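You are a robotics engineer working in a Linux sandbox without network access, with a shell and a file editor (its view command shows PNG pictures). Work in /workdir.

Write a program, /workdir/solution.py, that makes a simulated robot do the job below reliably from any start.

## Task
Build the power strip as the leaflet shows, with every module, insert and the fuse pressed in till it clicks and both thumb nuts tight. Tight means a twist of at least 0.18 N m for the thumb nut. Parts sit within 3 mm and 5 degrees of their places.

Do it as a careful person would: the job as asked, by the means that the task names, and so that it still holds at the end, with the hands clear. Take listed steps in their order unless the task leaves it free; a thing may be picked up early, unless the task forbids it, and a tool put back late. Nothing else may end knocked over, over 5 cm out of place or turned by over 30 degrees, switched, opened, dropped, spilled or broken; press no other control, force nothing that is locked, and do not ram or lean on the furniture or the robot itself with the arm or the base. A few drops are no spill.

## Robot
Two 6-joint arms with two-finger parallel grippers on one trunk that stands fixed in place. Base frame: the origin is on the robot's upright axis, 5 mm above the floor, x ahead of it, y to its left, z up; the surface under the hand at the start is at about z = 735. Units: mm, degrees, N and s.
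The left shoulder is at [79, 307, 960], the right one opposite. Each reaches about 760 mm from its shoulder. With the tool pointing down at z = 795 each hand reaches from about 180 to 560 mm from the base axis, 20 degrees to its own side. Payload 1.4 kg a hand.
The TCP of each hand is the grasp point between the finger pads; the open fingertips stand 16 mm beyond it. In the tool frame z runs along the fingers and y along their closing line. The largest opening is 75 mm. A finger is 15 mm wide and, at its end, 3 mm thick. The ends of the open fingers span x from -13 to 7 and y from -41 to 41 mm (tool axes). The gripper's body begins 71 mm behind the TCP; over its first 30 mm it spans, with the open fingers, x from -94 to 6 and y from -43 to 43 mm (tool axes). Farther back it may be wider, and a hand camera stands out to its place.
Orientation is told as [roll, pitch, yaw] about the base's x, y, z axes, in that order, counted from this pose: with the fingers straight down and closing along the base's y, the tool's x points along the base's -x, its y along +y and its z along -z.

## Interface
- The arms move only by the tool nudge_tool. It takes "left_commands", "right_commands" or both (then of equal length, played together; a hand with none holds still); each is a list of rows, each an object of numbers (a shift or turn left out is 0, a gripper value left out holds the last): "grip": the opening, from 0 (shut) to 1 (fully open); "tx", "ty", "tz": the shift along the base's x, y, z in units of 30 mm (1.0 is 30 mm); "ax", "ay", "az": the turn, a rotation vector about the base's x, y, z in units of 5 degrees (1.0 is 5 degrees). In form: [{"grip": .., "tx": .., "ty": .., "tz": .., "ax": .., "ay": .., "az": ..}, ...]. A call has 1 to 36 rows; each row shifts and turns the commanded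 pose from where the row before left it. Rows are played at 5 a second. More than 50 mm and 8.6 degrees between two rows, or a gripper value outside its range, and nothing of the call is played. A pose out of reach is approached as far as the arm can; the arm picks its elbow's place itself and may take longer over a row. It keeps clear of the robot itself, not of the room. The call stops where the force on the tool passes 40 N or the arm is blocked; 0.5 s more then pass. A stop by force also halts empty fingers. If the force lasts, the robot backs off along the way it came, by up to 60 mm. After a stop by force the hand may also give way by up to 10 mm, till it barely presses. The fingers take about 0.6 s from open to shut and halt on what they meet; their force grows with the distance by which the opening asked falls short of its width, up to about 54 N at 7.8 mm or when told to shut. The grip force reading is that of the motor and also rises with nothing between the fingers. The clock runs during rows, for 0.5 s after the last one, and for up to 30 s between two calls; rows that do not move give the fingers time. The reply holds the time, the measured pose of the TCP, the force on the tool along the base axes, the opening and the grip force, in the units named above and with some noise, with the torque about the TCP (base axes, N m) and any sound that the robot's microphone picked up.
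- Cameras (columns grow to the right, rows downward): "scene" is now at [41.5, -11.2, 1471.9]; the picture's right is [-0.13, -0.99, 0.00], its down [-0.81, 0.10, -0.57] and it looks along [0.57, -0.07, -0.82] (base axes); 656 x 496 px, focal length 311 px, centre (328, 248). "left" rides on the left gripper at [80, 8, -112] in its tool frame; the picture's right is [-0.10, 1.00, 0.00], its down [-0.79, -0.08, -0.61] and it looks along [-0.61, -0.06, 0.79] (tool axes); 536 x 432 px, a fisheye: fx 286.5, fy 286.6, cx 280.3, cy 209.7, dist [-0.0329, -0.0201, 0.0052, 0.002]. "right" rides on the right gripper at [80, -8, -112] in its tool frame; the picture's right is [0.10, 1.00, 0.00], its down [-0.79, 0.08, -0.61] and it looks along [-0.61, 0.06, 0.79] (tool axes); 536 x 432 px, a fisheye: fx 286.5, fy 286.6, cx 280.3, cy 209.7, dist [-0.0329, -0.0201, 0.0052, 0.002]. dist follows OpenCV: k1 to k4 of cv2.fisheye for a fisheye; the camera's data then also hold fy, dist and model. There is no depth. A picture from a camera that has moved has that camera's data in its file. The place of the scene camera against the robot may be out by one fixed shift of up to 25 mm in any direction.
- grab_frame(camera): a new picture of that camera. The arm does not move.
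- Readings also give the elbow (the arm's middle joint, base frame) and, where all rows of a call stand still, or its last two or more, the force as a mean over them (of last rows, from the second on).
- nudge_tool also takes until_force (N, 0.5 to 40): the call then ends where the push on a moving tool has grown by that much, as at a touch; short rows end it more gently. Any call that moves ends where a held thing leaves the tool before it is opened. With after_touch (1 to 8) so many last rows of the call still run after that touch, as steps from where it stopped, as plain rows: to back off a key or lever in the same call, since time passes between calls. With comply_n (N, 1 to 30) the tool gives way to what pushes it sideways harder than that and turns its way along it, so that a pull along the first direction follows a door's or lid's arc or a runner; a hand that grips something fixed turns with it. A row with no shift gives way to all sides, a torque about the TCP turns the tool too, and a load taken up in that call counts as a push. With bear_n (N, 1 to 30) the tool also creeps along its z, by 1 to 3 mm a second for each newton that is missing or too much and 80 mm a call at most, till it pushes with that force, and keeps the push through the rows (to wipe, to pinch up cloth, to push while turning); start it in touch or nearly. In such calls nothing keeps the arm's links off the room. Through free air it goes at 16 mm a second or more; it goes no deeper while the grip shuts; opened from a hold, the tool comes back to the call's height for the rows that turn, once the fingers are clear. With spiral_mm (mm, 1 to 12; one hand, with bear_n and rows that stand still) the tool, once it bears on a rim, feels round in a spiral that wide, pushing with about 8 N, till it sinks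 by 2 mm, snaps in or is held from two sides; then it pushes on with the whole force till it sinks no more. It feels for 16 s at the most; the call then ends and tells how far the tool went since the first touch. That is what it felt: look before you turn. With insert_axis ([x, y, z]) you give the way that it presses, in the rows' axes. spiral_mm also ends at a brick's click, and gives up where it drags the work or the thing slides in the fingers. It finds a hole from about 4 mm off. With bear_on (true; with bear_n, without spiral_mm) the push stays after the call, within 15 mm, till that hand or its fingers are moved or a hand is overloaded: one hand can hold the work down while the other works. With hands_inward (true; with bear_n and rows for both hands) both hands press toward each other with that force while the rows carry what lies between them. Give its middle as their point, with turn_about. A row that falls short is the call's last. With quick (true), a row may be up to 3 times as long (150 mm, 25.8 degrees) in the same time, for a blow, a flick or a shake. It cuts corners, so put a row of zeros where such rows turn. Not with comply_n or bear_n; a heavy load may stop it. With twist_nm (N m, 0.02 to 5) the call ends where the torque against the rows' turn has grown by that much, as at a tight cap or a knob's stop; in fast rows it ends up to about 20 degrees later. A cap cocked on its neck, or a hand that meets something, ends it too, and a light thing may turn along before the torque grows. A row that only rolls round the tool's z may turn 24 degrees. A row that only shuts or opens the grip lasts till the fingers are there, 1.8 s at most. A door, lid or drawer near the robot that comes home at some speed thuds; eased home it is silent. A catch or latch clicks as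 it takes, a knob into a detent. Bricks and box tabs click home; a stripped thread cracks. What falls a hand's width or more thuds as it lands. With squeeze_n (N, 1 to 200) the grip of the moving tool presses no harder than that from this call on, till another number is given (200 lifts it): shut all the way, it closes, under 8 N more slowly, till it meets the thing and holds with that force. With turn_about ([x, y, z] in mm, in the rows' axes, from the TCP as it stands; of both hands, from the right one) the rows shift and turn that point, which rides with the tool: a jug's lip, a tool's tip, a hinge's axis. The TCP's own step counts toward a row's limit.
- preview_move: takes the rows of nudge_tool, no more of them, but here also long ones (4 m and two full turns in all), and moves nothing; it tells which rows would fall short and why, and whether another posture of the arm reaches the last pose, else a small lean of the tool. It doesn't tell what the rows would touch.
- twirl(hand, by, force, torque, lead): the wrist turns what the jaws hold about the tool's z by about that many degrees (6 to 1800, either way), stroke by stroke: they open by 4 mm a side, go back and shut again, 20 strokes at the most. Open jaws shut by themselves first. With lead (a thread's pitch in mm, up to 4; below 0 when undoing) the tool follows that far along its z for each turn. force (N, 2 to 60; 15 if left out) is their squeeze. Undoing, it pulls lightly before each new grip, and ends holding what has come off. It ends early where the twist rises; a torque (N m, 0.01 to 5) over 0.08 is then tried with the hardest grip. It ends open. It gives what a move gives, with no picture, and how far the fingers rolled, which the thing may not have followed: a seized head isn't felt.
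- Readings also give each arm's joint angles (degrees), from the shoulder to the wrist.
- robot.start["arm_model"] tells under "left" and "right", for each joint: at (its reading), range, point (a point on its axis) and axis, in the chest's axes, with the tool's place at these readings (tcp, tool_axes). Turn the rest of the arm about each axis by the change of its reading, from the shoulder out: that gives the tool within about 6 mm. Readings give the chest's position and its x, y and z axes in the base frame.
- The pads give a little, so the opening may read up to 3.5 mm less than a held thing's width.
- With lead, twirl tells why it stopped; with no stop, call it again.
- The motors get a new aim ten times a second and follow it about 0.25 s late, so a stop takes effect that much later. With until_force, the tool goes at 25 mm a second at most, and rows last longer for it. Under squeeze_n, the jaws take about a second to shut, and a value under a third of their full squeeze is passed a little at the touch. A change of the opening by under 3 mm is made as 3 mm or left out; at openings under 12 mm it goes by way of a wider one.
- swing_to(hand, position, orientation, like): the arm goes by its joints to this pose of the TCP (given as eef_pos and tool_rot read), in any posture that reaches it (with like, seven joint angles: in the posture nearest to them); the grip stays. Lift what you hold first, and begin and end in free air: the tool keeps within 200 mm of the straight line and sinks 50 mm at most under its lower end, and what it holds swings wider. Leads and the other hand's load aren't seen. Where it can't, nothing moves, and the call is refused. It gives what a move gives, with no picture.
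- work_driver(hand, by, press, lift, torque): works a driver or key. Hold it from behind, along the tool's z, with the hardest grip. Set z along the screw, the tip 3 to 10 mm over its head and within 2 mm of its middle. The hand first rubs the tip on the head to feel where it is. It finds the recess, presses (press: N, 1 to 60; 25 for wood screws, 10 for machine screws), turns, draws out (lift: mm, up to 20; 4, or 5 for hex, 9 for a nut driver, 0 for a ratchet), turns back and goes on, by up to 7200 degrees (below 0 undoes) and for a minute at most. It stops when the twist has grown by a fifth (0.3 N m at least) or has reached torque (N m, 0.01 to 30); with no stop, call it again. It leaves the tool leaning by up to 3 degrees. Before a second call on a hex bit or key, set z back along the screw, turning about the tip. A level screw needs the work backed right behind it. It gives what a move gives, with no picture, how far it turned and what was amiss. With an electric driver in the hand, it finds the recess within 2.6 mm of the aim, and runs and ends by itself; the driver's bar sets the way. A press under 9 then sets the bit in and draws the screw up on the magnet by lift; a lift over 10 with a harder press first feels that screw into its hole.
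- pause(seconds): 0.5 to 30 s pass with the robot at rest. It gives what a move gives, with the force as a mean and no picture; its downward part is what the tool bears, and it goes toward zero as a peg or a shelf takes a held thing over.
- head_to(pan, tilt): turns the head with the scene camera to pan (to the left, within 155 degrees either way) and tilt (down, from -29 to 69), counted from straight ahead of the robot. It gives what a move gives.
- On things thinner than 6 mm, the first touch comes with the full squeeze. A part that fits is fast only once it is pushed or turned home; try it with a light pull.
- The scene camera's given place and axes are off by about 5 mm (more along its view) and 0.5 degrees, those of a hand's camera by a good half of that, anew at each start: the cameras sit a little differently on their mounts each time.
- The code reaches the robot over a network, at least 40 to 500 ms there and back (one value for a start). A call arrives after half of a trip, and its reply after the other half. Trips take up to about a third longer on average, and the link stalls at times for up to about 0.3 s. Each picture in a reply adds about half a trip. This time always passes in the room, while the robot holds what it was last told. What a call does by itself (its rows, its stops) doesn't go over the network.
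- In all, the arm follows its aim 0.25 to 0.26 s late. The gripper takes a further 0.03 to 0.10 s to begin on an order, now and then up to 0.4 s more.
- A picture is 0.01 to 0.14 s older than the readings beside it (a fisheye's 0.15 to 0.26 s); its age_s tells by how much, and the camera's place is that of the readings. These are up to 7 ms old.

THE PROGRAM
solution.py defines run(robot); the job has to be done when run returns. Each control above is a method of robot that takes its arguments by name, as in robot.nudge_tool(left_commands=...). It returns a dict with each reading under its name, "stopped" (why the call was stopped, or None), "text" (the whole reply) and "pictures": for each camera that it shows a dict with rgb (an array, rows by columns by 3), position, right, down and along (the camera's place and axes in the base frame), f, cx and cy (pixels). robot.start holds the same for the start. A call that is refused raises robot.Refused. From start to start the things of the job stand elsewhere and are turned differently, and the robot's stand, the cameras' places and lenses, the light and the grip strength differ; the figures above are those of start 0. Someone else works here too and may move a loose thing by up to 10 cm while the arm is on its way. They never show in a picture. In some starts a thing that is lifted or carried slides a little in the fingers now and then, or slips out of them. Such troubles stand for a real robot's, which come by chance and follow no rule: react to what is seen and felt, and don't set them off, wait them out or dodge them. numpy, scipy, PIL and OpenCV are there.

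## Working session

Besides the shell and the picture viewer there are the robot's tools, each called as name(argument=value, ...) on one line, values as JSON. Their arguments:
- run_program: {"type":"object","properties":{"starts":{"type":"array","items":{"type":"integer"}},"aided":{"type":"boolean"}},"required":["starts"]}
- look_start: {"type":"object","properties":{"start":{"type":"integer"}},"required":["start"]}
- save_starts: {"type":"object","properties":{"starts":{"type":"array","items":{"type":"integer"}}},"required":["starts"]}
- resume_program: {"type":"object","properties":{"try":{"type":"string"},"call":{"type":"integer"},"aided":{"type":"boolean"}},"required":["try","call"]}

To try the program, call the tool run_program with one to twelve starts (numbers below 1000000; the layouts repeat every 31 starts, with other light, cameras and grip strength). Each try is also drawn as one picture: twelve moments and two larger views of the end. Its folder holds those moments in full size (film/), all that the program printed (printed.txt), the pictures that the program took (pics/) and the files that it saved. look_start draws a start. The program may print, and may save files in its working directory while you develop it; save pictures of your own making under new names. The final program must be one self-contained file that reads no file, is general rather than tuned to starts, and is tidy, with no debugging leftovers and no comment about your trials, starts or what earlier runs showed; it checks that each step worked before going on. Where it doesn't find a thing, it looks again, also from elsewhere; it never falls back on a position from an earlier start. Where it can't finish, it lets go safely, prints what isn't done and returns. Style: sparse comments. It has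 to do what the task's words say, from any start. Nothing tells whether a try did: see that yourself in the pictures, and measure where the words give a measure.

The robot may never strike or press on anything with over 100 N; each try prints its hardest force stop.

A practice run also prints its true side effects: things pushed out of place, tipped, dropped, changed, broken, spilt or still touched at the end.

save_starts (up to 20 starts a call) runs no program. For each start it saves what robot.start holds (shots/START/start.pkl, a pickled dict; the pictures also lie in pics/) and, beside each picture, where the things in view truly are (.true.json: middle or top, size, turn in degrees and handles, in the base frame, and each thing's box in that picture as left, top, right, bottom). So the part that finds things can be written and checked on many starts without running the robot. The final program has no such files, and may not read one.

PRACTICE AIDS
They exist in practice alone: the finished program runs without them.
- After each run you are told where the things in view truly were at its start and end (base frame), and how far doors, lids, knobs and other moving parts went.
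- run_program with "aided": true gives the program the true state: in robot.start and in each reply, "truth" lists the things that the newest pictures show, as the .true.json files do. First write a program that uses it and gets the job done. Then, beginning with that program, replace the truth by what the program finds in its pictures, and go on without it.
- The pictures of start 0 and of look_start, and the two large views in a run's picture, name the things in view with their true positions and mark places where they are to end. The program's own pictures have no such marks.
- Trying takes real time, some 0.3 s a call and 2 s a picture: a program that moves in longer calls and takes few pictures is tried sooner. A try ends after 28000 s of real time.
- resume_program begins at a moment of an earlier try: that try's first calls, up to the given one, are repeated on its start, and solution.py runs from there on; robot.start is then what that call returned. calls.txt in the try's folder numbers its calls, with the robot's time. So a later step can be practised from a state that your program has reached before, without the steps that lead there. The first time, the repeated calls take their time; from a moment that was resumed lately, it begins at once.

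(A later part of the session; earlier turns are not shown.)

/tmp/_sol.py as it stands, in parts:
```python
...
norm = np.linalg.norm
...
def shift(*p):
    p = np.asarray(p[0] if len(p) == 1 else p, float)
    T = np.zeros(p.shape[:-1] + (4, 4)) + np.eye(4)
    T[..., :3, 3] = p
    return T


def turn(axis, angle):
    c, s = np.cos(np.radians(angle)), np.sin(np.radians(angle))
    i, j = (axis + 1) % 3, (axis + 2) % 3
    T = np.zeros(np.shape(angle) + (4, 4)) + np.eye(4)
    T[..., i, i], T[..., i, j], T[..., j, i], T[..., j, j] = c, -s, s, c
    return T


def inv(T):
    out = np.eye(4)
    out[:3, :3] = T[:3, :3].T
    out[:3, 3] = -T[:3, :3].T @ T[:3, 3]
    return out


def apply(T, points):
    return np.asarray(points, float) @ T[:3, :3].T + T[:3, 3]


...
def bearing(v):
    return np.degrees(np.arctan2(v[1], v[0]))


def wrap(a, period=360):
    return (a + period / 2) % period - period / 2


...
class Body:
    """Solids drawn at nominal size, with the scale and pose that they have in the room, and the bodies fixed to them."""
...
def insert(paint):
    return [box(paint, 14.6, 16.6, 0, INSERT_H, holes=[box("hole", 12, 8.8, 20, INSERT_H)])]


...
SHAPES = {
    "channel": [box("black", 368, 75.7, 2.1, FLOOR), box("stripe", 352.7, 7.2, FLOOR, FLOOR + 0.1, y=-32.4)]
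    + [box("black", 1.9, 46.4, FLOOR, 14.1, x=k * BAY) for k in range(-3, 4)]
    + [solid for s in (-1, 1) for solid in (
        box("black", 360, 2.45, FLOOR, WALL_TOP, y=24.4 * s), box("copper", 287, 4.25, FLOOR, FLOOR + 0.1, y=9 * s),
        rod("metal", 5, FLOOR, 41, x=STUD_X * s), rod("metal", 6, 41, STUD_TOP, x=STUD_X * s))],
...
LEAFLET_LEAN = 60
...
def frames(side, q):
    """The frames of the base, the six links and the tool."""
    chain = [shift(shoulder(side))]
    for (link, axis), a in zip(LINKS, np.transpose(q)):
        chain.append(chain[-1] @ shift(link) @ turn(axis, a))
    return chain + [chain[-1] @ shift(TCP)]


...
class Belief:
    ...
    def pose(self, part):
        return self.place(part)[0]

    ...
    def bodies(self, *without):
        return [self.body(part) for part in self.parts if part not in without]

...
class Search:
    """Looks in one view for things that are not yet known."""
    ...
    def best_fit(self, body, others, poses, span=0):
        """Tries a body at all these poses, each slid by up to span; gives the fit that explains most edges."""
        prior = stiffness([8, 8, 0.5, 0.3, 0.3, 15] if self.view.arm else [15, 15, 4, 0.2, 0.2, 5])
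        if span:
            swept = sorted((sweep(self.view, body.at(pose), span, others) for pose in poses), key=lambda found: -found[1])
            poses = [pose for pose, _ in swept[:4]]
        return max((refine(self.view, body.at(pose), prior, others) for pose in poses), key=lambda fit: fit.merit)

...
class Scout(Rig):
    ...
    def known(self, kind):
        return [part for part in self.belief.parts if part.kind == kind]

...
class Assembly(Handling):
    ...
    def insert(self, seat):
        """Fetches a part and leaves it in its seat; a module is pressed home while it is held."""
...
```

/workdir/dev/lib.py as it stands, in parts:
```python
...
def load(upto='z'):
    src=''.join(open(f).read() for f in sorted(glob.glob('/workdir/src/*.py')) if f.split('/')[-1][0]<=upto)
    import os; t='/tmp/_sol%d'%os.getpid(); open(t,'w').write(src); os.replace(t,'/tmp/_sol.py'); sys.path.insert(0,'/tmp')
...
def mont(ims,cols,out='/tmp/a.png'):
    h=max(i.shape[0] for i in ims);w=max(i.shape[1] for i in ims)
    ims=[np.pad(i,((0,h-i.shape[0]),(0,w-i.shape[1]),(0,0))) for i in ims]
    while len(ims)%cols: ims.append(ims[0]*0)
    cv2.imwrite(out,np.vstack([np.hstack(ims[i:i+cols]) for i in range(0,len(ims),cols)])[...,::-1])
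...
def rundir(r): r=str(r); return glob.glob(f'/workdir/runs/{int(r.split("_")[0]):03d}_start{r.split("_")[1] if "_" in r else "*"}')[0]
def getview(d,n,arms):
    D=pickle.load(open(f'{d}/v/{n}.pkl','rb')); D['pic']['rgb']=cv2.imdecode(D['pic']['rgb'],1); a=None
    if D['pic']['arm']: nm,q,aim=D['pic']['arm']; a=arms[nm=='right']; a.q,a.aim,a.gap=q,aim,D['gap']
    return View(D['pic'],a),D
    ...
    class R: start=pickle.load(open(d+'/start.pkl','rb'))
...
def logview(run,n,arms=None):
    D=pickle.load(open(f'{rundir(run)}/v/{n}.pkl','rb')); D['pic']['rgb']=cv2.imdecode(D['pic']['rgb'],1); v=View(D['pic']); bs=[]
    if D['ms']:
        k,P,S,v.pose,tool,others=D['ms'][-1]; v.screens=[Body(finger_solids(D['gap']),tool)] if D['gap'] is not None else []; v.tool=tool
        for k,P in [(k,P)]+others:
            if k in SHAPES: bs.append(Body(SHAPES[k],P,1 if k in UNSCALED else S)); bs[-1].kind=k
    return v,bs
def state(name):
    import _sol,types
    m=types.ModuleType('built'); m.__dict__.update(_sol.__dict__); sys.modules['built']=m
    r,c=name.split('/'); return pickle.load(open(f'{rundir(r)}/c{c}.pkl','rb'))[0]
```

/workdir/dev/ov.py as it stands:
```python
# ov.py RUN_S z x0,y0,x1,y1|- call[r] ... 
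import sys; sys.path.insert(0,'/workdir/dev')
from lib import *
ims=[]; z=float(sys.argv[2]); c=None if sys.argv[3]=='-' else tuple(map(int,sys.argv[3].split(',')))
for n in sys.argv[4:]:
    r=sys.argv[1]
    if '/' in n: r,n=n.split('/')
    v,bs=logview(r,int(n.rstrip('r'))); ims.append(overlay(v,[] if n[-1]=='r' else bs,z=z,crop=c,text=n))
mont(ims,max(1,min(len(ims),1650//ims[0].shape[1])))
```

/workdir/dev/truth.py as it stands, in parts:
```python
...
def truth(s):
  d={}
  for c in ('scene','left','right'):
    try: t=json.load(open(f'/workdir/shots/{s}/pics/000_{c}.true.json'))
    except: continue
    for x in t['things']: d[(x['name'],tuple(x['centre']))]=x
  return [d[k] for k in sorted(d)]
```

View /tmp/a.png

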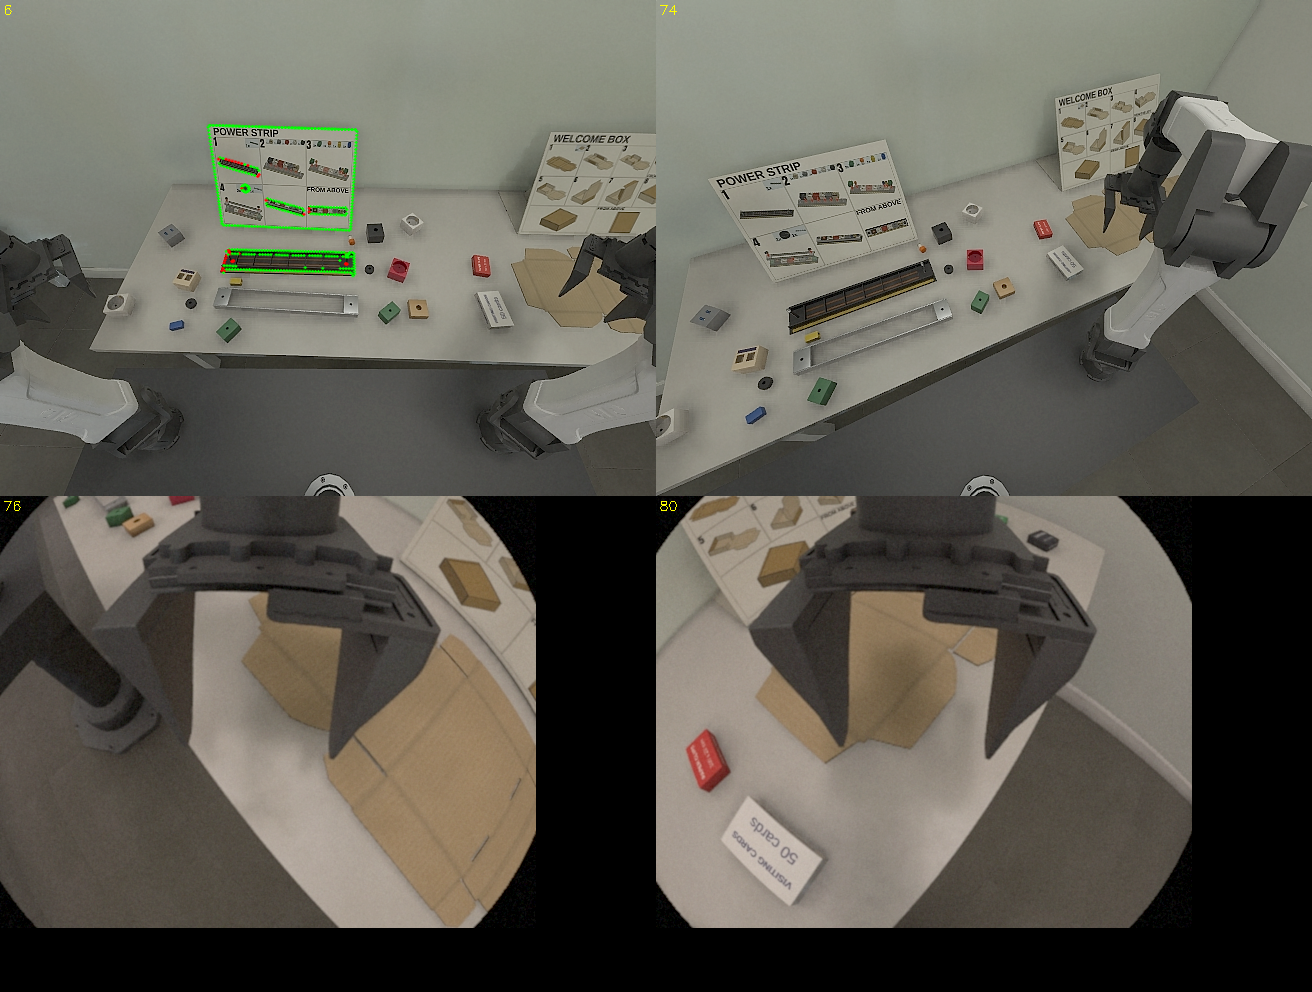

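```bash
cd /workdir && export OMP_NUM_THREADS=1 && cat src/g_find.py; for s in 22 24 69; do echo == $s; grep "data mod" runs/053_start$s/ident.txt | head -14; done; grep -c "data module isn't to be" runs/0{45,51,53}_*/log.txt | grep -v ':0'; python3 - <<'E'
import sys; sys.path.insert(0,'/workdir/dev')
from lib import *
M=pickle.load(open(rundir('53_22')+'/moves.pkl','rb'))
for n,side,fn,q0,q,aim,F,T,gap in M:
    if n==79: print(q0,frames(side,q0)[-1])
v,bs=logview('53_22',6)
E
```

```text
# ---------------------------------------------------------------- finding things

# Ranges of hue, saturation and brightness, with the table as white of brightness 1.
ANY_HUE = (-999, 999)
DARK, PALE = (ANY_HUE, (-1, 0.4), (-1, 0.56)), (ANY_HUE, (-1, 0.2), (0.55, 9))
LOOKS = {
    "channel": DARK, "fuse module": DARK, "nut": DARK, "charger": (ANY_HUE, (-1, 0.3), (0.36, 0.76)),
    "white module": PALE, "cover": PALE, "red module": ((-35, 20), (0.45, 2), (0.25, 9)),
    "data module": ((10, 75), (0.12, 0.55), (0.5, 9)), "end block": ((85, 180), (0.22, 2), (0.15, 9)),
    "blue insert": ((190, 250), (0.38, 2), (0.3, 9)), "yellow insert": ((30, 70), (0.55, 2), (0.45, 9)),
    "fuse": ((0, 40), (0.5, 2), (0.5, 9)),
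}
FAINT = {"white module": 0.1, "data module": 0.1, "charger": -0.35}    # these can look much like the table around them
CELL = 2.5
GRID = np.stack(np.meshgrid(np.arange(120, 900, CELL), np.arange(-750, 750, CELL), 0, indexing="ij"), -1)[:, :, 0]


def blur(image, sigma):
    return cv2.GaussianBlur(np.asarray(image, np.float32), (0, 0), sigma)


def opened(mask, width):
    """The part of a mask on the grid that is at least so wide."""
    disc = cv2.getStructuringElement(cv2.MORPH_ELLIPSE, (int(width / CELL) | 1,) * 2)
    return cv2.morphologyEx(mask.astype(np.uint8), cv2.MORPH_OPEN, disc) > 0


class Search:
    """Looks in one view for things that are not yet known."""

    def __init__(self, belief, view):
        self.belief, self.view = belief, view
        belief.orient(view)
        self.pixels = np.stack(np.meshgrid(*(np.arange(n) for n in view.rgb.shape[1::-1])), -1)
        spots, grey = view.on_plane(self.pixels, belief.table), view.tones[..., 0]
        usable = view.shows(self.pixels, 2) & ~self.covered(view.screens, 9)
        near = usable & (norm(spots[..., :2] - [430, 0], axis=-1) < (700 if view.arm else 260))
        near = near if near.any() else usable.copy()
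        near &= grey > 0.6 * np.percentile(grey[near], 95)
        low, high = np.percentile(grey[near], (40, 75))
        tint = blur(view.rgb, 0.7) / np.median(view.rgb[near & (grey >= low) & (grey <= high)], axis=0)
        rough = blur(np.hypot(*np.gradient(np.log(grey + 10))), 0.8)
        calm = rough < 1.2 * np.percentile(rough[near], 30) + 0.017
        plain = (usable & calm & (np.ptp(tint, axis=-1) < 0.12) & (np.abs(tint[..., 1] - 0.95) < 0.33))[..., None]
        spread = 30 if view.arm else 12
        tint *= (blur(plain, spread)[..., None] + 0.01) / (blur(tint * plain, spread) + 0.01)
        self.hsv = cv2.cvtColor(tint.astype(np.float32), cv2.COLOR_RGB2HSV)
        self.usable, self.plain = usable, plain[..., 0]

    def covered(self, bodies, swell=3):
        """The pixels that show these bodies."""
        coarse = self.pixels[::2, ::2] + 0.5
        owner = cast(bodies, self.view.eye, self.view.rays(coarse).reshape(-1, 3))[3].reshape(coarse.shape[:2])
        mask = cv2.resize((owner >= 0).astype(np.uint8), self.pixels.shape[1::-1], interpolation=cv2.INTER_NEAREST)
        return cv2.dilate(mask, np.ones((swell, swell), np.uint8)) > 0

    def flat(self, image, height):
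        """An image laid onto the grid, so high above the table."""
        uv = self.view.project(GRID + (self.belief.table + height) * UP)
        return sample(np.asarray(image, np.float32), uv) * self.view.shows(uv, 1)

    def likeness(self, kind):
        """For each pixel, from 0 to 1, how well it suits a kind of part."""
        low, high = np.array(LOOKS[kind], np.float32).T
        hsv = self.hsv.copy()
        hsv[..., 0] = (hsv[..., 0] + 60) % 360 - 60
        return np.clip(np.minimum(hsv - low, high - hsv) / [10, 0.08, 0.06] + 0.5, 0, 1).prod(-1) * (1 - self.plain * (LOOKS[kind] is PALE))

    def leads(self, kind, most=5):
        """Likely places (x, y, yaw, score) for a kind of part, the best first."""
        self.belief.orient(self.view)
        length, width, height = extent(kind) * self.belief.scale
        long = length > 100
        level, free = min(height, width) / 2 - 12 * (kind == "channel"), self.usable & ~self.covered(self.belief.bodies(), 5)
        image, seen, plain = (self.flat(mask * free, level) for mask in (self.likeness(kind), 1, self.plain))
        if kind in FAINT:
            image = 0.5 * image + 0.5 * seen * ~opened((plain > 0.5) | (seen < 0.5), 24)
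        if long:
            u, v = np.mgrid[-90:91, -90:91] * CELL
            yaws, responses = np.arange(0, 180, 3), []
            for c, s in zip(np.cos(np.radians(yaws)), np.sin(np.radians(yaws))):
                outside = np.maximum(np.abs(c * u + s * v) - length / 2, np.abs(c * v - s * u) - width / 2 - 3)
                core, ring = (outside < 0) & (outside > -20), (outside > 4) & (outside < 16)
                responses.append(cv2.filter2D(image, -1, core / core.sum() - ring / ring.sum()))
            response, yaw = np.max(responses, 0), yaws[np.argmax(responses, 0)]
        else:
            sigma = 0.5 * (length * width * height) ** (1 / 3) / CELL
            (xx, xy), (_, yy) = (np.gradient(slope) for slope in np.gradient(blur(image, sigma) * -sigma ** 2))
            response, yaw = (xx + yy) / 2 - np.hypot((xx - yy) / 2, xy), 0 * xx
            response *= np.clip(5 * (blur(plain, 22) + 0.02) / (blur(seen, 22) + 0.03) - 0.5, 0, 1)
        response /= 1 + (norm(GRID - [430, 0, 0], axis=-1) / (400 if long else 900)) ** 2
        response *= np.hypot(GRID[..., 0] - 60, np.abs(GRID[..., 1]) - 300) < 790
        peaks = (response == ndimage.maximum_filter(response, int(width / CELL) + 4)) & (response > 0.05)
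        found = np.c_[GRID[peaks][:, :2], yaw[peaks], response[peaks]]
        return found[np.argsort(-found[:, 3])[:most]]

    def best_fit(self, body, others, poses, span=0):
        """Tries a body at all these poses, each slid by up to span; gives the fit that explains most edges."""
        prior = stiffness([8, 8, 0.5, 0.3, 0.3, 15] if self.view.arm else [15, 15, 4, 0.2, 0.2, 5])
        if span:
            swept = sorted((sweep(self.view, body.at(pose), span, others) for pose in poses), key=lambda found: -found[1])
            poses = [pose for pose, _ in swept[:4]]
        return max((refine(self.view, body.at(pose), prior, others) for pose in poses), key=lambda fit: fit.merit)

    def match(self, kind, poses, span=0):
        """The best fit of a part at one of these poses or their lookalikes, with its colouring."""
        belief = self.belief
        body, others = Body(SHAPES[kind], None, belief.scale), belief.bodies()
        poses = lookalikes(kind, belief.scale, self.best_fit(body, others, poses, span).pose)
        fit = self.best_fit(body, others, [resting(kind, belief.scale, pose, belief.table) for pose in poses])
        fit.colour = self.colouring(kind, fit.pose, others) if fit.share > 0.5 else 0
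        return fit

    def identify(self, kind, lead, rest):
        """The best fit of a part that lies near a lead in this way."""
        length, width, _ = extent(kind)
        if length > 100:
            ways = [shift(x, 0, 0) @ turn(2, yaw) for x in (-44, 0, 44) for yaw in (-2, 0, 2)]
        else:
            ways = turn(2, range(0, 180 if kind not in ROUND else 360 if abs(rest[2, 2]) < 0.9 else 1, 12))
        span = 5 + width / 3 + 12 * (kind in FAINT)
        return self.match(kind, shift(*lead[:2], self.belief.table) @ turn(2, lead[2]) @ ways @ rest, span)

    def rummage(self, kind, place):
        """The best fit of a part that has fallen near a place and may lie askew on other things."""
        belief, view, dark = self.belief, self.view, LOOKS[kind] is DARK
        body, others = Body(SHAPES[kind], None, belief.scale), belief.bodies()
        fellows = [other for other in others if other.solids is body.solids]
        level, span = max(12, 200 - cast(others, np.r_[place[:2], belief.table + 200], -UP[None])[0][0]), 45 if kind == "nut" else 33
        if not dark and kind not in FAINT:
            blobs = blur(self.flat(self.likeness(kind) * self.usable * ~self.covered(fellows), level + 10), 3)
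            blobs /= 1 + (norm(GRID[..., :2] - place[:2], axis=-1) / 110) ** 4
            place, span = GRID.reshape(-1, 3)[blobs.argmax()], extent(kind).max() / 2
        poses = shift(*place[:2], belief.table + level) @ tumbles(kind, belief.scale)
        swept = sorted((sweep(view, body.at(pose), span) for pose in poses), key=lambda found: -found[1])
        swept = [pose for pose, _ in swept if not belief.occupied(middle_of(kind, belief.scale, pose))][:30] or poses[:1]
        prior = stiffness(2 * LEANING)
        fit, start = max(((refine(view, body.at(pose), prior, others), pose) for pose in swept), key=lambda pair: pair[0].merit)
        for hop in np.random.default_rng(0).normal(0, 0.6 * LEANING, (20, 6)):
            fit = max(fit, refine(view, body.at(moved(fit.pose, hop)), prior, others, anchor=start), key=lambda fit: fit.merit)
        fit.colour = 1 if dark or kind in FAINT else self.colouring(kind, fit.pose, fellows)
        return fit

    def convinces(self, kind, fit, least):
        """Whether a fit has this share of its edges and the right colour, and no other module's face fits there better."""
        corners = apply(fit.pose, Body(SHAPES[kind], None, self.belief.scale).corners())
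        if fit.share < least - 0.12 * (kind == "cover") or fit.colour < FAINT.get(kind, 0.3):
            return False
        for other in set(MODULES) - {kind} if kind in MODULES and fit.pose[2, 2] > 0.9 else ():
            rival = self.match(other, [fit.pose])
            if rival.share - fit.share > 0.1 * (fit.colour - rival.colour) + 0.3 * (1 - rival.count / fit.count):
                return False
        return self.view.shows(self.view.project(corners)).mean() > 0.85

    def colouring(self, kind, pose, others):
        """How much more a part's colour shows inside its outline than just around it."""
        body = Body(SHAPES[kind][:1 if kind == "fuse" else None], pose, self.belief.scale)
        free, like = self.usable & ~self.covered(others), self.likeness(kind)
        inside = self.covered([body], 1)
        away = ndimage.distance_transform_edt(~inside)
        inner, outer = like[inside & free], like[(away > 2) & (away < 7) & free]
        return inner.sum() / (len(inner) + 1) - outer.sum() / (len(outer) + 1)

    def leaflet(self, channel):
        """The pose of the leaflet, which stands somewhere behind the channel."""
        yaw = wrap(bearing(channel[:3, 0]) + 90, 180) - 90
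        poses = [shift(channel[:3, 3]) @ turn(2, yaw) @ shift(x, y, 0) @ turn(2, skew) @ turn(0, LEAFLET_LEAN)
                 for x in (-120, 0, 120) for y in (100, 220) for skew in range(-20, 21, 4)]
        return self.best_fit(Body(SHAPES["leaflet"], None), self.belief.bodies(), poses, 65)

    def ground(self):
        """The cells of the grid that this view shows as bare table, as something unknown, and at all."""
        away = GRID + self.belief.table * UP - self.view.eye
        shown = (self.flat(self.usable, 0) > 0.9) & (norm(away[..., :2], axis=-1) < -1.5 * away[..., 2])
        free = shown & (self.flat(self.covered(self.belief.bodies(), 11), 0) < 0.1)
        bare = opened((self.flat(self.plain, 0) > 0.5) | ~free, 12)
        return free & bare, free & ~bare, shown


== 22
45 data module 0.14 0.44 0.00 n98 rest0 [410.9 244.0 766.4] None
49 data module 0.13 0.35 0.00 n134 rest0 [582.7 -148.9 766.0] None
49 data module 0.10 0.29 0.00 n89 rest0 [326.4 -155.4 766.1] None
49 data module 0.09 0.38 0.00 n32 rest0 [601.3 -49.1 766.1] None
53 data module 0.08 0.32 0.00 n43 rest0 [329.8 392.1 765.9] None
53 data module 0.06 0.45 0.00 n37 rest0 [432.0 408.8 765.9] None
53 data module 0.06 0.17 0.00 n63 rest0 [785.6 347.8 765.9] None
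58 data module 0.25 0.24 0.00 n107 rest0 [339.8 -230.7 765.8] None
62 data module 0.23 0.90 0.71 n124 rest0 [416.7 398.1 765.2] None
== 24
47 data module 0.13 0.10 0.00 n34 rest0 [391.4 -114.0 757.9] None
52 data module 0.26 0.24 0.00 n99 rest0 [427.5 -349.9 757.3] None
52 data module 0.09 0.39 0.00 n84 rest0 [771.8 -217.4 757.3] None
56 data module 0.10 0.86 0.00 n11 rest0 [623.3 322.3 757.3] None
58 data module 0.11 0.55 0.52 n14 rest0 [579.2 237.8 757.3] None
58 data module 0.07 0.16 0.00 n102 rest0 [639.6 421.1 757.3] None
58 data module 0.07 0.09 0.00 n20 rest0 [485.0 484.4 757.3] None
62 data module 0.28 0.35 0.00 n99 rest0 [412.1 -359.3 757.0] None
66 data module 0.24 0.41 0.00 n95 rest0 [572.4 260.1 756.9] None
66 data module 0.11 0.24 0.00 n88 rest0 [540.3 217.5 756.9] None
66 data module 0.07 0.26 0.00 n67 rest0 [293.7 319.1 756.9] None
66 data module 0.00 0.44 0.00 n79 rest0 [585.1 219.7 756.9] None
70 data module 0.18 0.46 0.00 n54 rest0 [413.9 -397.3 756.9] None
70 data module 0.10 0.17 0.00 n117 rest0 [518.9 -689.3 756.9] None
== 69
49 data module 0.25 0.25 0.00 n97 rest0 [260.3 -442.8 758.7] None
49 data module 0.11 0.18 0.00 n66 rest0 [367.0 -420.1 758.7] None
49 data module 0.11 0.25 0.00 n76 rest0 [323.1 -749.2 758.7] None
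53 data module 0.13 0.37 0.00 n87 rest0 [571.4 170.7 758.7] None
53 data module 0.11 0.14 0.00 n90 rest0 [634.1 227.4 758.7] None
53 data module 0.08 0.14 0.00 n25 rest0 [541.4 374.9 758.7] None
55 data module 0.13 0.16 0.00 n88 rest0 [685.8 127.4 758.5] None
55 data module 0.10 0.19 0.00 n47 rest0 [783.8 22.1 758.5] None
59 data module 0.14 0.37 0.00 n75 rest0 [270.6 -426.2 758.2] None
59 data module 0.09 0.13 0.00 n62 rest0 [456.3 -351.7 758.2] None
59 data module 0.08 0.72 0.00 n10 rest0 [711.0 -380.4 758.2] None
61 data module 0.26 0.37 0.00 n59 rest0 [257.1 -431.1 758.1] None
61 data module 0.10 0.38 0.00 n50 rest0 [393.9 -465.7 758.1] None
61 data module 0.00 0.48 0.00 n59 rest0 [255.7 -435.4 758.1] None
runs/045_start96/log.txt:7
runs/053_start24/log.txt:1
runs/053_start69/log.txt:1
[-28.98  65.9   34.06  27.29   9.21  14.79] [[  -0.36    0.71    0.61  645.6 ]
 [   0.49    0.7    -0.52 -642.1 ]
 [  -0.79    0.11   -0.6   905.4 ]
 [   0.      0.      0.      1.  ]]
```

```bash
cd /workdir && export OMP_NUM_THREADS=1 && cat dev/truth.py; ls shots | sort -n | tr '\n' ' '; python3 dev/lg.py 053_22 60 84 | cut -c1-400; grep -n "seek" runs/053_start22/log.txt | head -12
```

```text
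import json
def truth(s):
  d={}
  for c in ('scene','left','right'):
    try: t=json.load(open(f'/workdir/shots/{s}/pics/000_{c}.true.json'))
    except: continue
    for x in t['things']: d[(x['name'],tuple(x['centre']))]=x
  return [d[k] for k in sorted(d)]
0 1 2 3 4 5 6 7 8 9 10 11 12 13 14 15 16 17 18 19 20 
TROUBLE 78 the right arm stopped short: stopped in row 19 (right hand): the force on the tool passed its limit at 42 N
32:43 seek cover
36:45 seek fuse module
55:90 seek end block
```

save_starts(starts=[21,22,23,24,25,26,27,28,29,30])

```text
shots/21: start.pkl, pics/000_scene.true.json, pics/000_right.true.json, pics/000_left.true.json
shots/22: start.pkl, pics/000_scene.true.json, pics/000_right.true.json, pics/000_left.true.json
shots/23: start.pkl, pics/000_scene.true.json, pics/000_right.true.json, pics/000_left.true.json
shots/24: start.pkl, pics/000_scene.true.json, pics/000_right.true.json, pics/000_left.true.json
shots/25: start.pkl, pics/000_scene.true.json, pics/000_right.true.json, pics/000_left.true.json
shots/26: start.pkl, pics/000_scene.true.json, pics/000_right.true.json, pics/000_left.true.json
shots/27: start.pkl, pics/000_scene.true.json, pics/000_right.true.json, pics/000_left.true.json
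shots/28: start.pkl, pics/000_scene.true.json, pics/000_right.true.json, pics/000_left.true.json
shots/29: start.pkl, pics/000_scene.true.json, pics/000_right.true.json, pics/000_left.true.json
shots/30: start.pkl, pics/000_scene.true.json, pics/000_right.true.json, pics/000_left.true.json
```

```bash
cd /workdir && export OMP_NUM_THREADS=1 && python3 - <<'E'
import sys; sys.path.insert(0,'/workdir/dev')
from lib import *
from truth import truth
print(truth(22)[0])
for s in range(31):
    T=truth(s); ch=[t for t in T if t['name']=='module channel']
    if not ch: print(s,'none'); continue
    ch=ch[0]; yaw=ch.get('yaw',ch.get('turn')); y=wrap(yaw+90,180)-90
    F=inv(shift(ch['centre'])@turn(2,y)); P=np.array([apply(F,t['centre']) for t in T])
    print(s,np.round(ch['centre'][:2]),round(yaw),len(T),'x',P[:,0].min().round(),P[:,0].max().round(),'y',P[:,1].min().round(),P[:,1].max().round(),'r',norm(P[:,:2],axis=1).max().round())
E
grep "fuse mod" runs/053_start22/ident.txt
```

```text
{'name': 'charger module', 'centre': [570.0, 494.0, 766.0], 'size': [50.0, 48.0, 38.0], 'yaw': -131.0, 'tilt': 0, 'foot_top_z': [747.0, 786.0], 'box': [550, 251, 568, 278]}
0 [518. -61.] 81 16 x -397.0 470.0 y -212.0 157.0 r 481.0
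1 [499. 116.] -73 16 x -431.0 439.0 y -249.0 222.0 r 460.0
2 [435. -65.] -92 16 x -433.0 397.0 y -198.0 155.0 r 436.0
3 none
4 [575. 131.] -73 16 x -321.0 597.0 y -236.0 144.0 r 634.0
5 [470.   6.] -106 16 x -417.0 353.0 y -171.0 116.0 r 426.0
6 [455.   3.] -95 16 x -345.0 467.0 y -213.0 219.0 r 468.0
7 [ 489. -141.] -108 16 x -434.0 437.0 y -221.0 117.0 r 452.0
8 [478. -58.] -97 16 x -421.0 441.0 y -199.0 192.0 r 465.0
9 [463.  35.] -86 16 x -398.0 400.0 y -235.0 202.0 r 453.0
10 [513.  12.] -107 16 x -384.0 494.0 y -188.0 165.0 r 498.0
11 [523.  68.] -92 16 x -385.0 429.0 y -207.0 158.0 r 457.0
12 [468. -87.] -104 16 x -339.0 459.0 y -209.0 194.0 r 481.0
13 [483.  43.] -89 16 x -362.0 478.0 y -218.0 87.0 r 485.0
14 [473. -47.] -90 16 x -421.0 421.0 y -255.0 42.0 r 475.0
15 [481.  46.] -96 16 x -393.0 418.0 y -205.0 101.0 r 439.0
16 [520. -46.] -104 16 x -430.0 439.0 y -212.0 199.0 r 454.0
17 [527. 267.] -74 16 x -411.0 552.0 y -200.0 129.0 r 570.0
18 [482. 112.] -98 16 x -385.0 582.0 y -244.0 207.0 r 600.0
19 [501.  73.] -84 16 x -409.0 458.0 y -213.0 75.0 r 469.0
20 [495. -53.] 82 16 x -444.0 451.0 y -208.0 225.0 r 452.0
21 [489.  98.] 95 16 x -433.0 414.0 y -201.0 67.0 r 462.0
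22 [482. 122.] -92 16 x -428.0 561.0 y -214.0 148.0 r 576.0
23 [ 542. -154.] -101 16 x -474.0 426.0 y -224.0 186.0 r 499.0
24 [575. -37.] -96 16 x -457.0 439.0 y -229.0 223.0 r 462.0
25 [425. -28.] -90 16 x -437.0 412.0 y -223.0 272.0 r 447.0
26 [383. 286.] -75 16 x -405.0 390.0 y -200.0 275.0 r 414.0
27 [445. 143.] 82 16 x -426.0 439.0 y -213.0 201.0 r 455.0
28 [482. -48.] -96 16 x -313.0 519.0 y -174.0 158.0 r 526.0
29 [522.  61.] -94 16 x -358.0 436.0 y -246.0 96.0 r 461.0
30 [505.  -8.] -123 16 x -348.0 466.0 y -350.0 139.0 r 470.0
49 fuse module 0.31 0.70 0.86 n133 rest0 [582.4 -145.6 766.0] None
49 fuse module 0.13 0.43 0.00 n86 rest0 [320.8 -167.1 766.1] None
49 fuse module 0.00 0.70 0.86 n133 rest0 [582.4 -145.6 766.0] None
53 fuse module 0.10 0.18 0.00 n40 rest0 [783.4 283.6 765.9] None
53 fuse module 0.00 0.57 0.01 n100 rest0 [574.2 493.5 765.9] None
58 fuse module 0.14 0.80 0.97 n30 rest0 [582.6 -147.1 765.7] None
58 fuse module 0.13 0.22 0.00 n64 rest0 [186.9 -171.6 765.7] None
58 fuse module 0.00 0.08 0.00 n79 rest0 [446.0 -97.9 765.7] None
62 fuse module 0.12 0.19 0.00 n126 rest0 [363.1 380.8 765.1] None
62 fuse module 0.11 0.34 0.00 n92 rest0 [422.1 618.7 765.1] None
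62 fuse module 0.00 0.19 0.00 n126 rest0 [363.1 380.8 765.1] None
68 fuse module 0.10 0.32 0.00 n106 rest0 [479.3 632.0 765.2] None
68 fuse module 0.00 0.16 0.00 n130 rest0 [484.6 759.9 765.2] None
70 fuse module 0.12 0.33 0.00 n111 rest0 [456.6 620.4 765.2] None
70 fuse module 0.09 0.34 0.00 n47 rest0 [203.2 400.0 765.2] None
70 fuse module 0.09 0.21 0.00 n77 rest0 [206.7 533.7 765.2] None
70 fuse module 0.00 0.27 0.00 n95 rest0 [408.6 621.8 765.2] None
76 fuse module 0.00 0.05 0.00 n96 rest0 [189.6 -727.0 765.2] None
80 fuse module 0.07 0.37 0.00 n104 rest0 [175.2 -505.4 765.2] None
80 fuse module 0.00 0.01 0.00 n110 rest0 [253.6 -569.9 765.2] None
82 fuse module 0.06 0.30 0.00 n48 rest0 [171.4 -607.3 765.2] None
82 fuse module 0.00 0.39 0.00 n121 rest0 [452.4 -568.2 765.2] None
84 fuse module 0.05 0.32 0.00 n67 rest0 [373.5 -446.4 765.2] None
84 fuse module 0.00 0.01 0.00 n116 rest0 [642.9 -545.8 765.2] None
86 fuse module 0.11 0.34 0.00 n97 rest0 [174.4 -574.4 764.8] None
86 fuse module 0.10 0.38 0.00 n88 rest0 [338.7 -65.5 764.8] None
86 fuse module 0.00 0.04 0.00 n98 rest0 [225.0 -330.5 764.8] None
88 fuse module 0.12 0.48 0.00 n28 rest0 [577.2 -147.5 764.8] None
88 fuse module 0.07 0.29 0.00 n54 rest0 [179.8 -381.3 764.8] None
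88 fuse module 0.00 0.01 0.00 n106 rest0 [443.0 -315.3 764.8] None
90 fuse module 0.19 1.00 0.98 n36 rest0 [582.5 -144.4 764.7] None
```

```bash
cd /workdir && export OMP_NUM_THREADS=1 && python3 - <<'E'
import sys; sys.path.insert(0,'/workdir/dev')
from lib import *
ims=[]
for s in range(31):
    im=cv2.imread(f'shots/{s}/pics/000_scene.png')[...,::-1]; im=cv2.resize(im[40:420],None,fx=.42,fy=.42,interpolation=cv2.INTER_AREA).copy(); cv2.putText(im,str(s),(3,14),0,.5,(255,255,0),1); ims.append(im)
mont(ims,6)
E
```

```text
(no output)
```

View /tmp/a.png

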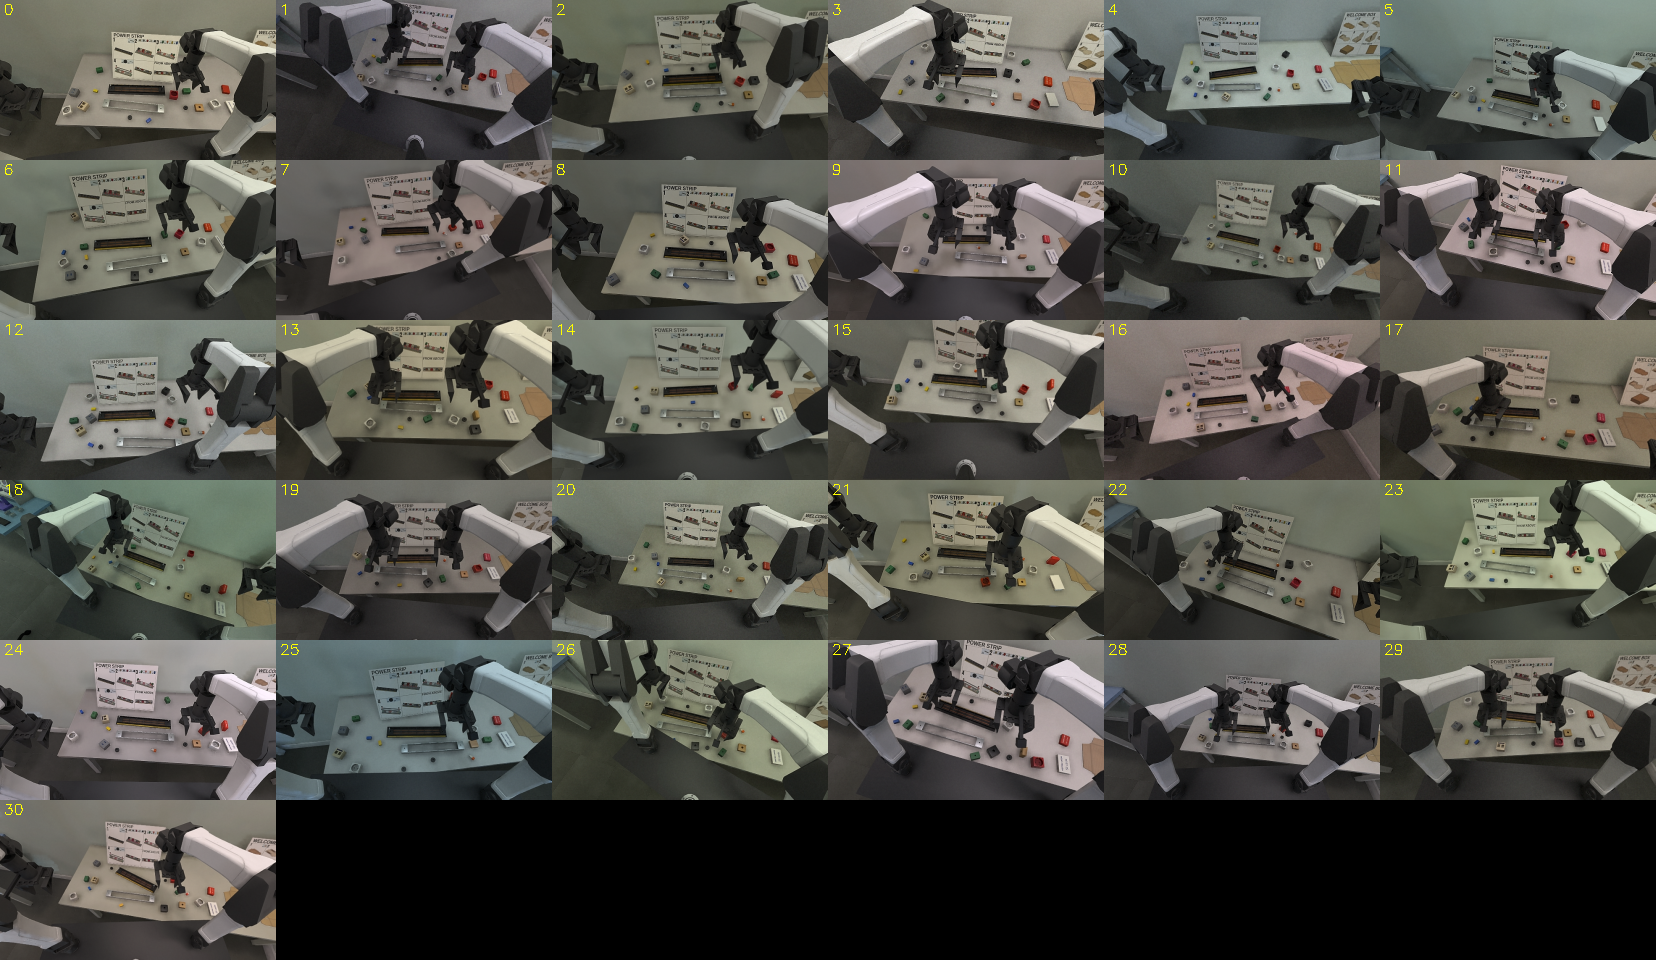

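```bash
cd /workdir && export OMP_NUM_THREADS=1 && python3 - <<'E'
import sys; sys.path.insert(0,'/workdir/dev')
from lib import *
import re,os
for s in (22,26,24,21,27,28,30,25):
    d=rundir(f'53_{s}'); c=min(int(f.split('/c')[-1][:-4]) for f in glob.glob(d+'/c[0-9]*.pkl')); job=state(f'53_{s}/{c}'); B=job.belief
    v,D=getview(d,c,job.arms); S=Search(B,v); L=B.pose(job.known('leaflet')[0]); F=L@turn(0,-LEAFLET_LEAN)
    poses=[F@shift(x,y,0)@turn(2,k)@turn(0,LEAFLET_LEAN) for x in (750,850,950,1050) for y in (-60,40) for k in range(-12,13,4)]
    f=S.best_fit(Body(SHAPES['leaflet'],None),B.bodies(),poses,65); R=inv(F)@f.pose
    P=np.array([apply(inv(F),B.pose(p)[:3,3]) for p in B.parts])
    print(s,R[:3,3].round(),round(bearing(R[:3,0])),round(f.share,2),'| channel',P[0,:2].round(),'parts',P.min(0)[:2].round(),P.max(0)[:2].round(),'lyaw',round(bearing(F[:3,0])))
E
grep "data mod" runs/053_start24/ident.txt | tail -n +15 | awk '$5>0.5'; echo; grep "data mod" runs/053_start69/ident.txt | tail -n +15| awk '$5>0.5'; python3 -c "
import sys; sys.path.insert(0,'dev')
from truth import truth
for s in (24,7): print([t['centre'] for t in truth(s) if t['name'] in('data module','fuse block')])"; python3 dev/lg.py 053_69 40 330 | grep -i -E "data|TROUBLE" | cut -c1-300
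```

```text
22 [1056.   32.    1.] 0 0.42 | channel [  26. -126.] parts [-400. -352.] [405.  28.] lyaw -93
26 [973.  15.   1.] 1 0.48 | channel [  14. -143.] parts [-391. -352.] [386. 126.] lyaw -77
24 [1025.  -62.   -0.] 4 0.36 | channel [ 144. -104.] parts [-324. -330.] [580. 116.] lyaw -95
21 [1002.   31.    0.] 1 0.45 | channel [  6. -62.] parts [-437. -270.] [419.  37.] lyaw -82
27 [878. -32.  -1.] 5 0.38 | channel [-111. -141.] parts [-537. -368.] [314.  82.] lyaw -92
28 [1086.   -6.    0.] 7 0.22 | channel [ -20. -149.] parts [-326. -343.] [495.  10.] lyaw -100
30 [1058.  105.    0.] -1 0.38 | channel [  47. -119.] parts [-348. -350.] [501.   0.] lyaw -101
25 [1027. -110.    0.] -8 0.39 | channel [  -0. -121.] parts [-445. -330.] [395. 100.] lyaw -80
74 data module 0.23 0.97 0.85 n58 rest0 [582.2 229.0 756.8] None
100 data module 0.10 0.59 0.84 n15 rest0 [517.2 -688.6 756.5] None
110 data module 0.24 0.52 0.77 n14 rest0 [403.4 -351.5 755.9] None
122 data module 0.28 0.57 0.35 n119 rest0 [579.7 238.6 755.9] None
126 data module 0.07 0.54 0.00 n12 rest0 [470.1 127.7 755.8] None
129 data module 0.21 0.53 0.47 n76 rest0 [579.5 240.5 755.7] None
230 data module 0.07 0.59 0.00 n17 rest0 [455.7 -213.8 755.2] None
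319 data module 0.07 0.56 0.00 n29 rest90 [440.6 -221.1 761.4] None
319 data module 0.07 0.55 0.00 n30 rest90 [445.5 -217.5 761.4] None
319 data module 0.07 0.56 0.00 n29 rest90 [440.6 -221.1 761.4] None
319 data module 0.07 0.59 0.00 n27 rest180 [444.8 -210.8 755.9] None

65 data module 0.16 0.59 0.00 n81 rest0 [519.6 301.3 758.0] None
65 data module 0.00 0.58 0.00 n81 rest0 [519.6 301.3 758.0] None
104 data module 0.06 0.59 0.00 n26 rest0 [364.6 -41.4 757.7] None
111 data module 0.17 0.54 0.27 n87 rest0 [539.0 300.8 758.2] None
113 data module 0.11 0.53 0.28 n26 rest0 [552.4 313.3 758.2] None
296 data module 0.16 0.58 -0.00 n88 rest0 [519.9 302.0 758.8] None
296 data module 0.00 0.57 -0.00 n88 rest0 [519.9 302.0 758.8] None
307 data module 0.00 0.96 0.61 n68 rest0 [549.6 300.7 758.8] None
[[585.0, 225.0, 757.0], [408.0, -359.0, 749.0]]
[[550.0, 295.0, 761.0], [250.0, -441.0, 753.0]]
 @45 cha .74 66 [-3.3 -.1 .3] 45 seek cover @47 cov .67 57 47 seek fuse 49 seek white 53 seek white 59 seek data
TROUBLE 65 no hand can look at [815.  68. 756.]
TROUBLE 73 no hand can look at [812.  65. 756.]
TROUBLE 79 no hand can look at [818.  80. 756.]
TROUBLE 91 no hand can look at [ 660. -330.  756.] @109 cha .94 164 [-1.1 .4 -2.5]
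TROUBLE 119 the data isn't to be found survey table 741 scale 923 missing [data]
== 286 charger 748s 286 seek data @298 dat .61 88 BAD @298 dat .61 88 BAD
TROUBLE 298 the data isn't where it should be 298 recover @305 cha .91 146 [-4.3 -1 -.2] 305 seek data
309 take data left at [549 300 742] w 41.5 lean 0 -> 0 [390 40 742] stage 11.3 s2[-1.1 .1 .8] gap 40.8 [.6 -1 .1] s1[-.8 .6 -1.2]
325 take data right at [389 39.5 742] w 41.5 lean 12 -> 12 [456 -239 747] final 6.1
```

```bash
cd /workdir && export OMP_NUM_THREADS=1 && python3 dev/ov.py 53_24 1 - 66r 122r 129r 53_69/65r 53_69/111r 53_69/296r; python3 dev/lg.py 053_24 40 345 | grep -i -E "data|TROUBLE" | cut -c1-250;  grep "^296 data" runs/053_start69/ident.txt; grep -E "^(74|32.) data" runs/053_start24/ident.txt
```

```text
 @40 cha .96 696 [1.4 -2.7 -1.1] 44 seek cover @47 cov .70 99 [.1 -1.9 0] 47 seek fuse 52 seek white 58 seek white @62 cha .95 405 [2.4 -3.7 -1.5] 62 seek data @96 cha .80 151 [2.2 -3.3 -.5] @118 cha .72 51 [-.3 -1.1 .9]
TROUBLE 135 the data isn't to be found survey table 737 scale 1016 missing [data]
TROUBLE 221 the right arm stopped short: stopped in row 7 (right hand): the held thing left the tool 221 recover 228 seek red
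== 313 charger 791s 313 seek data
325 take data left at [584 228 735] w 45.7 lean 19.4 -> 18 [390 70 737] stage 13 s1[-.1 .5 -.8] gap 45.2 [-1.3 -3.1 0] @333 dat .98 151 [-.2 -2.5 1.1] s1[-1.7 .2 -1.7]
340 take data right at [389 70.7 737] w 45.7 lean -6 -> -6 [562 -154 743] final 6.1
296 data module 0.16 0.58 -0.00 n88 rest0 [519.9 302.0 758.8] None
296 data module 0.09 0.39 0.00 n15 rest0 [623.5 20.7 758.8] None
296 data module 0.09 0.26 0.00 n7 rest90 [614.3 25.5 762.9] None
296 data module 0.09 0.35 0.00 n10 rest90 [613.9 26.4 762.8] None
296 data module 0.09 0.34 0.00 n9 rest90 [615.8 29.7 763.8] None
296 data module 0.09 0.34 0.00 n10 rest90 [615.2 31.3 763.8] None
296 data module 0.09 0.35 0.00 n10 rest180 [618.3 21.6 758.8] None
296 data module 0.00 0.57 -0.00 n88 rest0 [519.9 302.0 758.8] None
74 data module 0.23 0.97 0.85 n58 rest0 [582.2 229.0 756.8] None
74 data module 0.07 0.20 0.00 n65 rest0 [315.1 189.7 756.9] None
74 data module 0.00 0.31 0.00 n77 rest0 [504.6 199.6 756.9] None
323 data module 0.25 0.41 0.00 n94 rest0 [573.0 259.2 755.9] None
323 data module 0.07 0.19 0.00 n61 rest0 [291.4 315.8 755.9] None
323 data module 0.07 0.25 0.00 n25 rest90 [295.6 279.3 760.4] None
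323 data module 0.07 0.34 0.00 n49 rest90 [291.8 317.1 760.3] None
323 data module 0.07 0.24 0.00 n22 rest90 [295.3 271.7 760.4] None
323 data module 0.07 0.25 0.00 n25 rest90 [295.6 279.3 760.3] None
323 data module 0.07 0.26 0.00 n21 rest180 [290.9 271.0 755.9] None
323 data module 0.00 0.45 0.00 n77 rest0 [585.6 218.6 755.9] None
```

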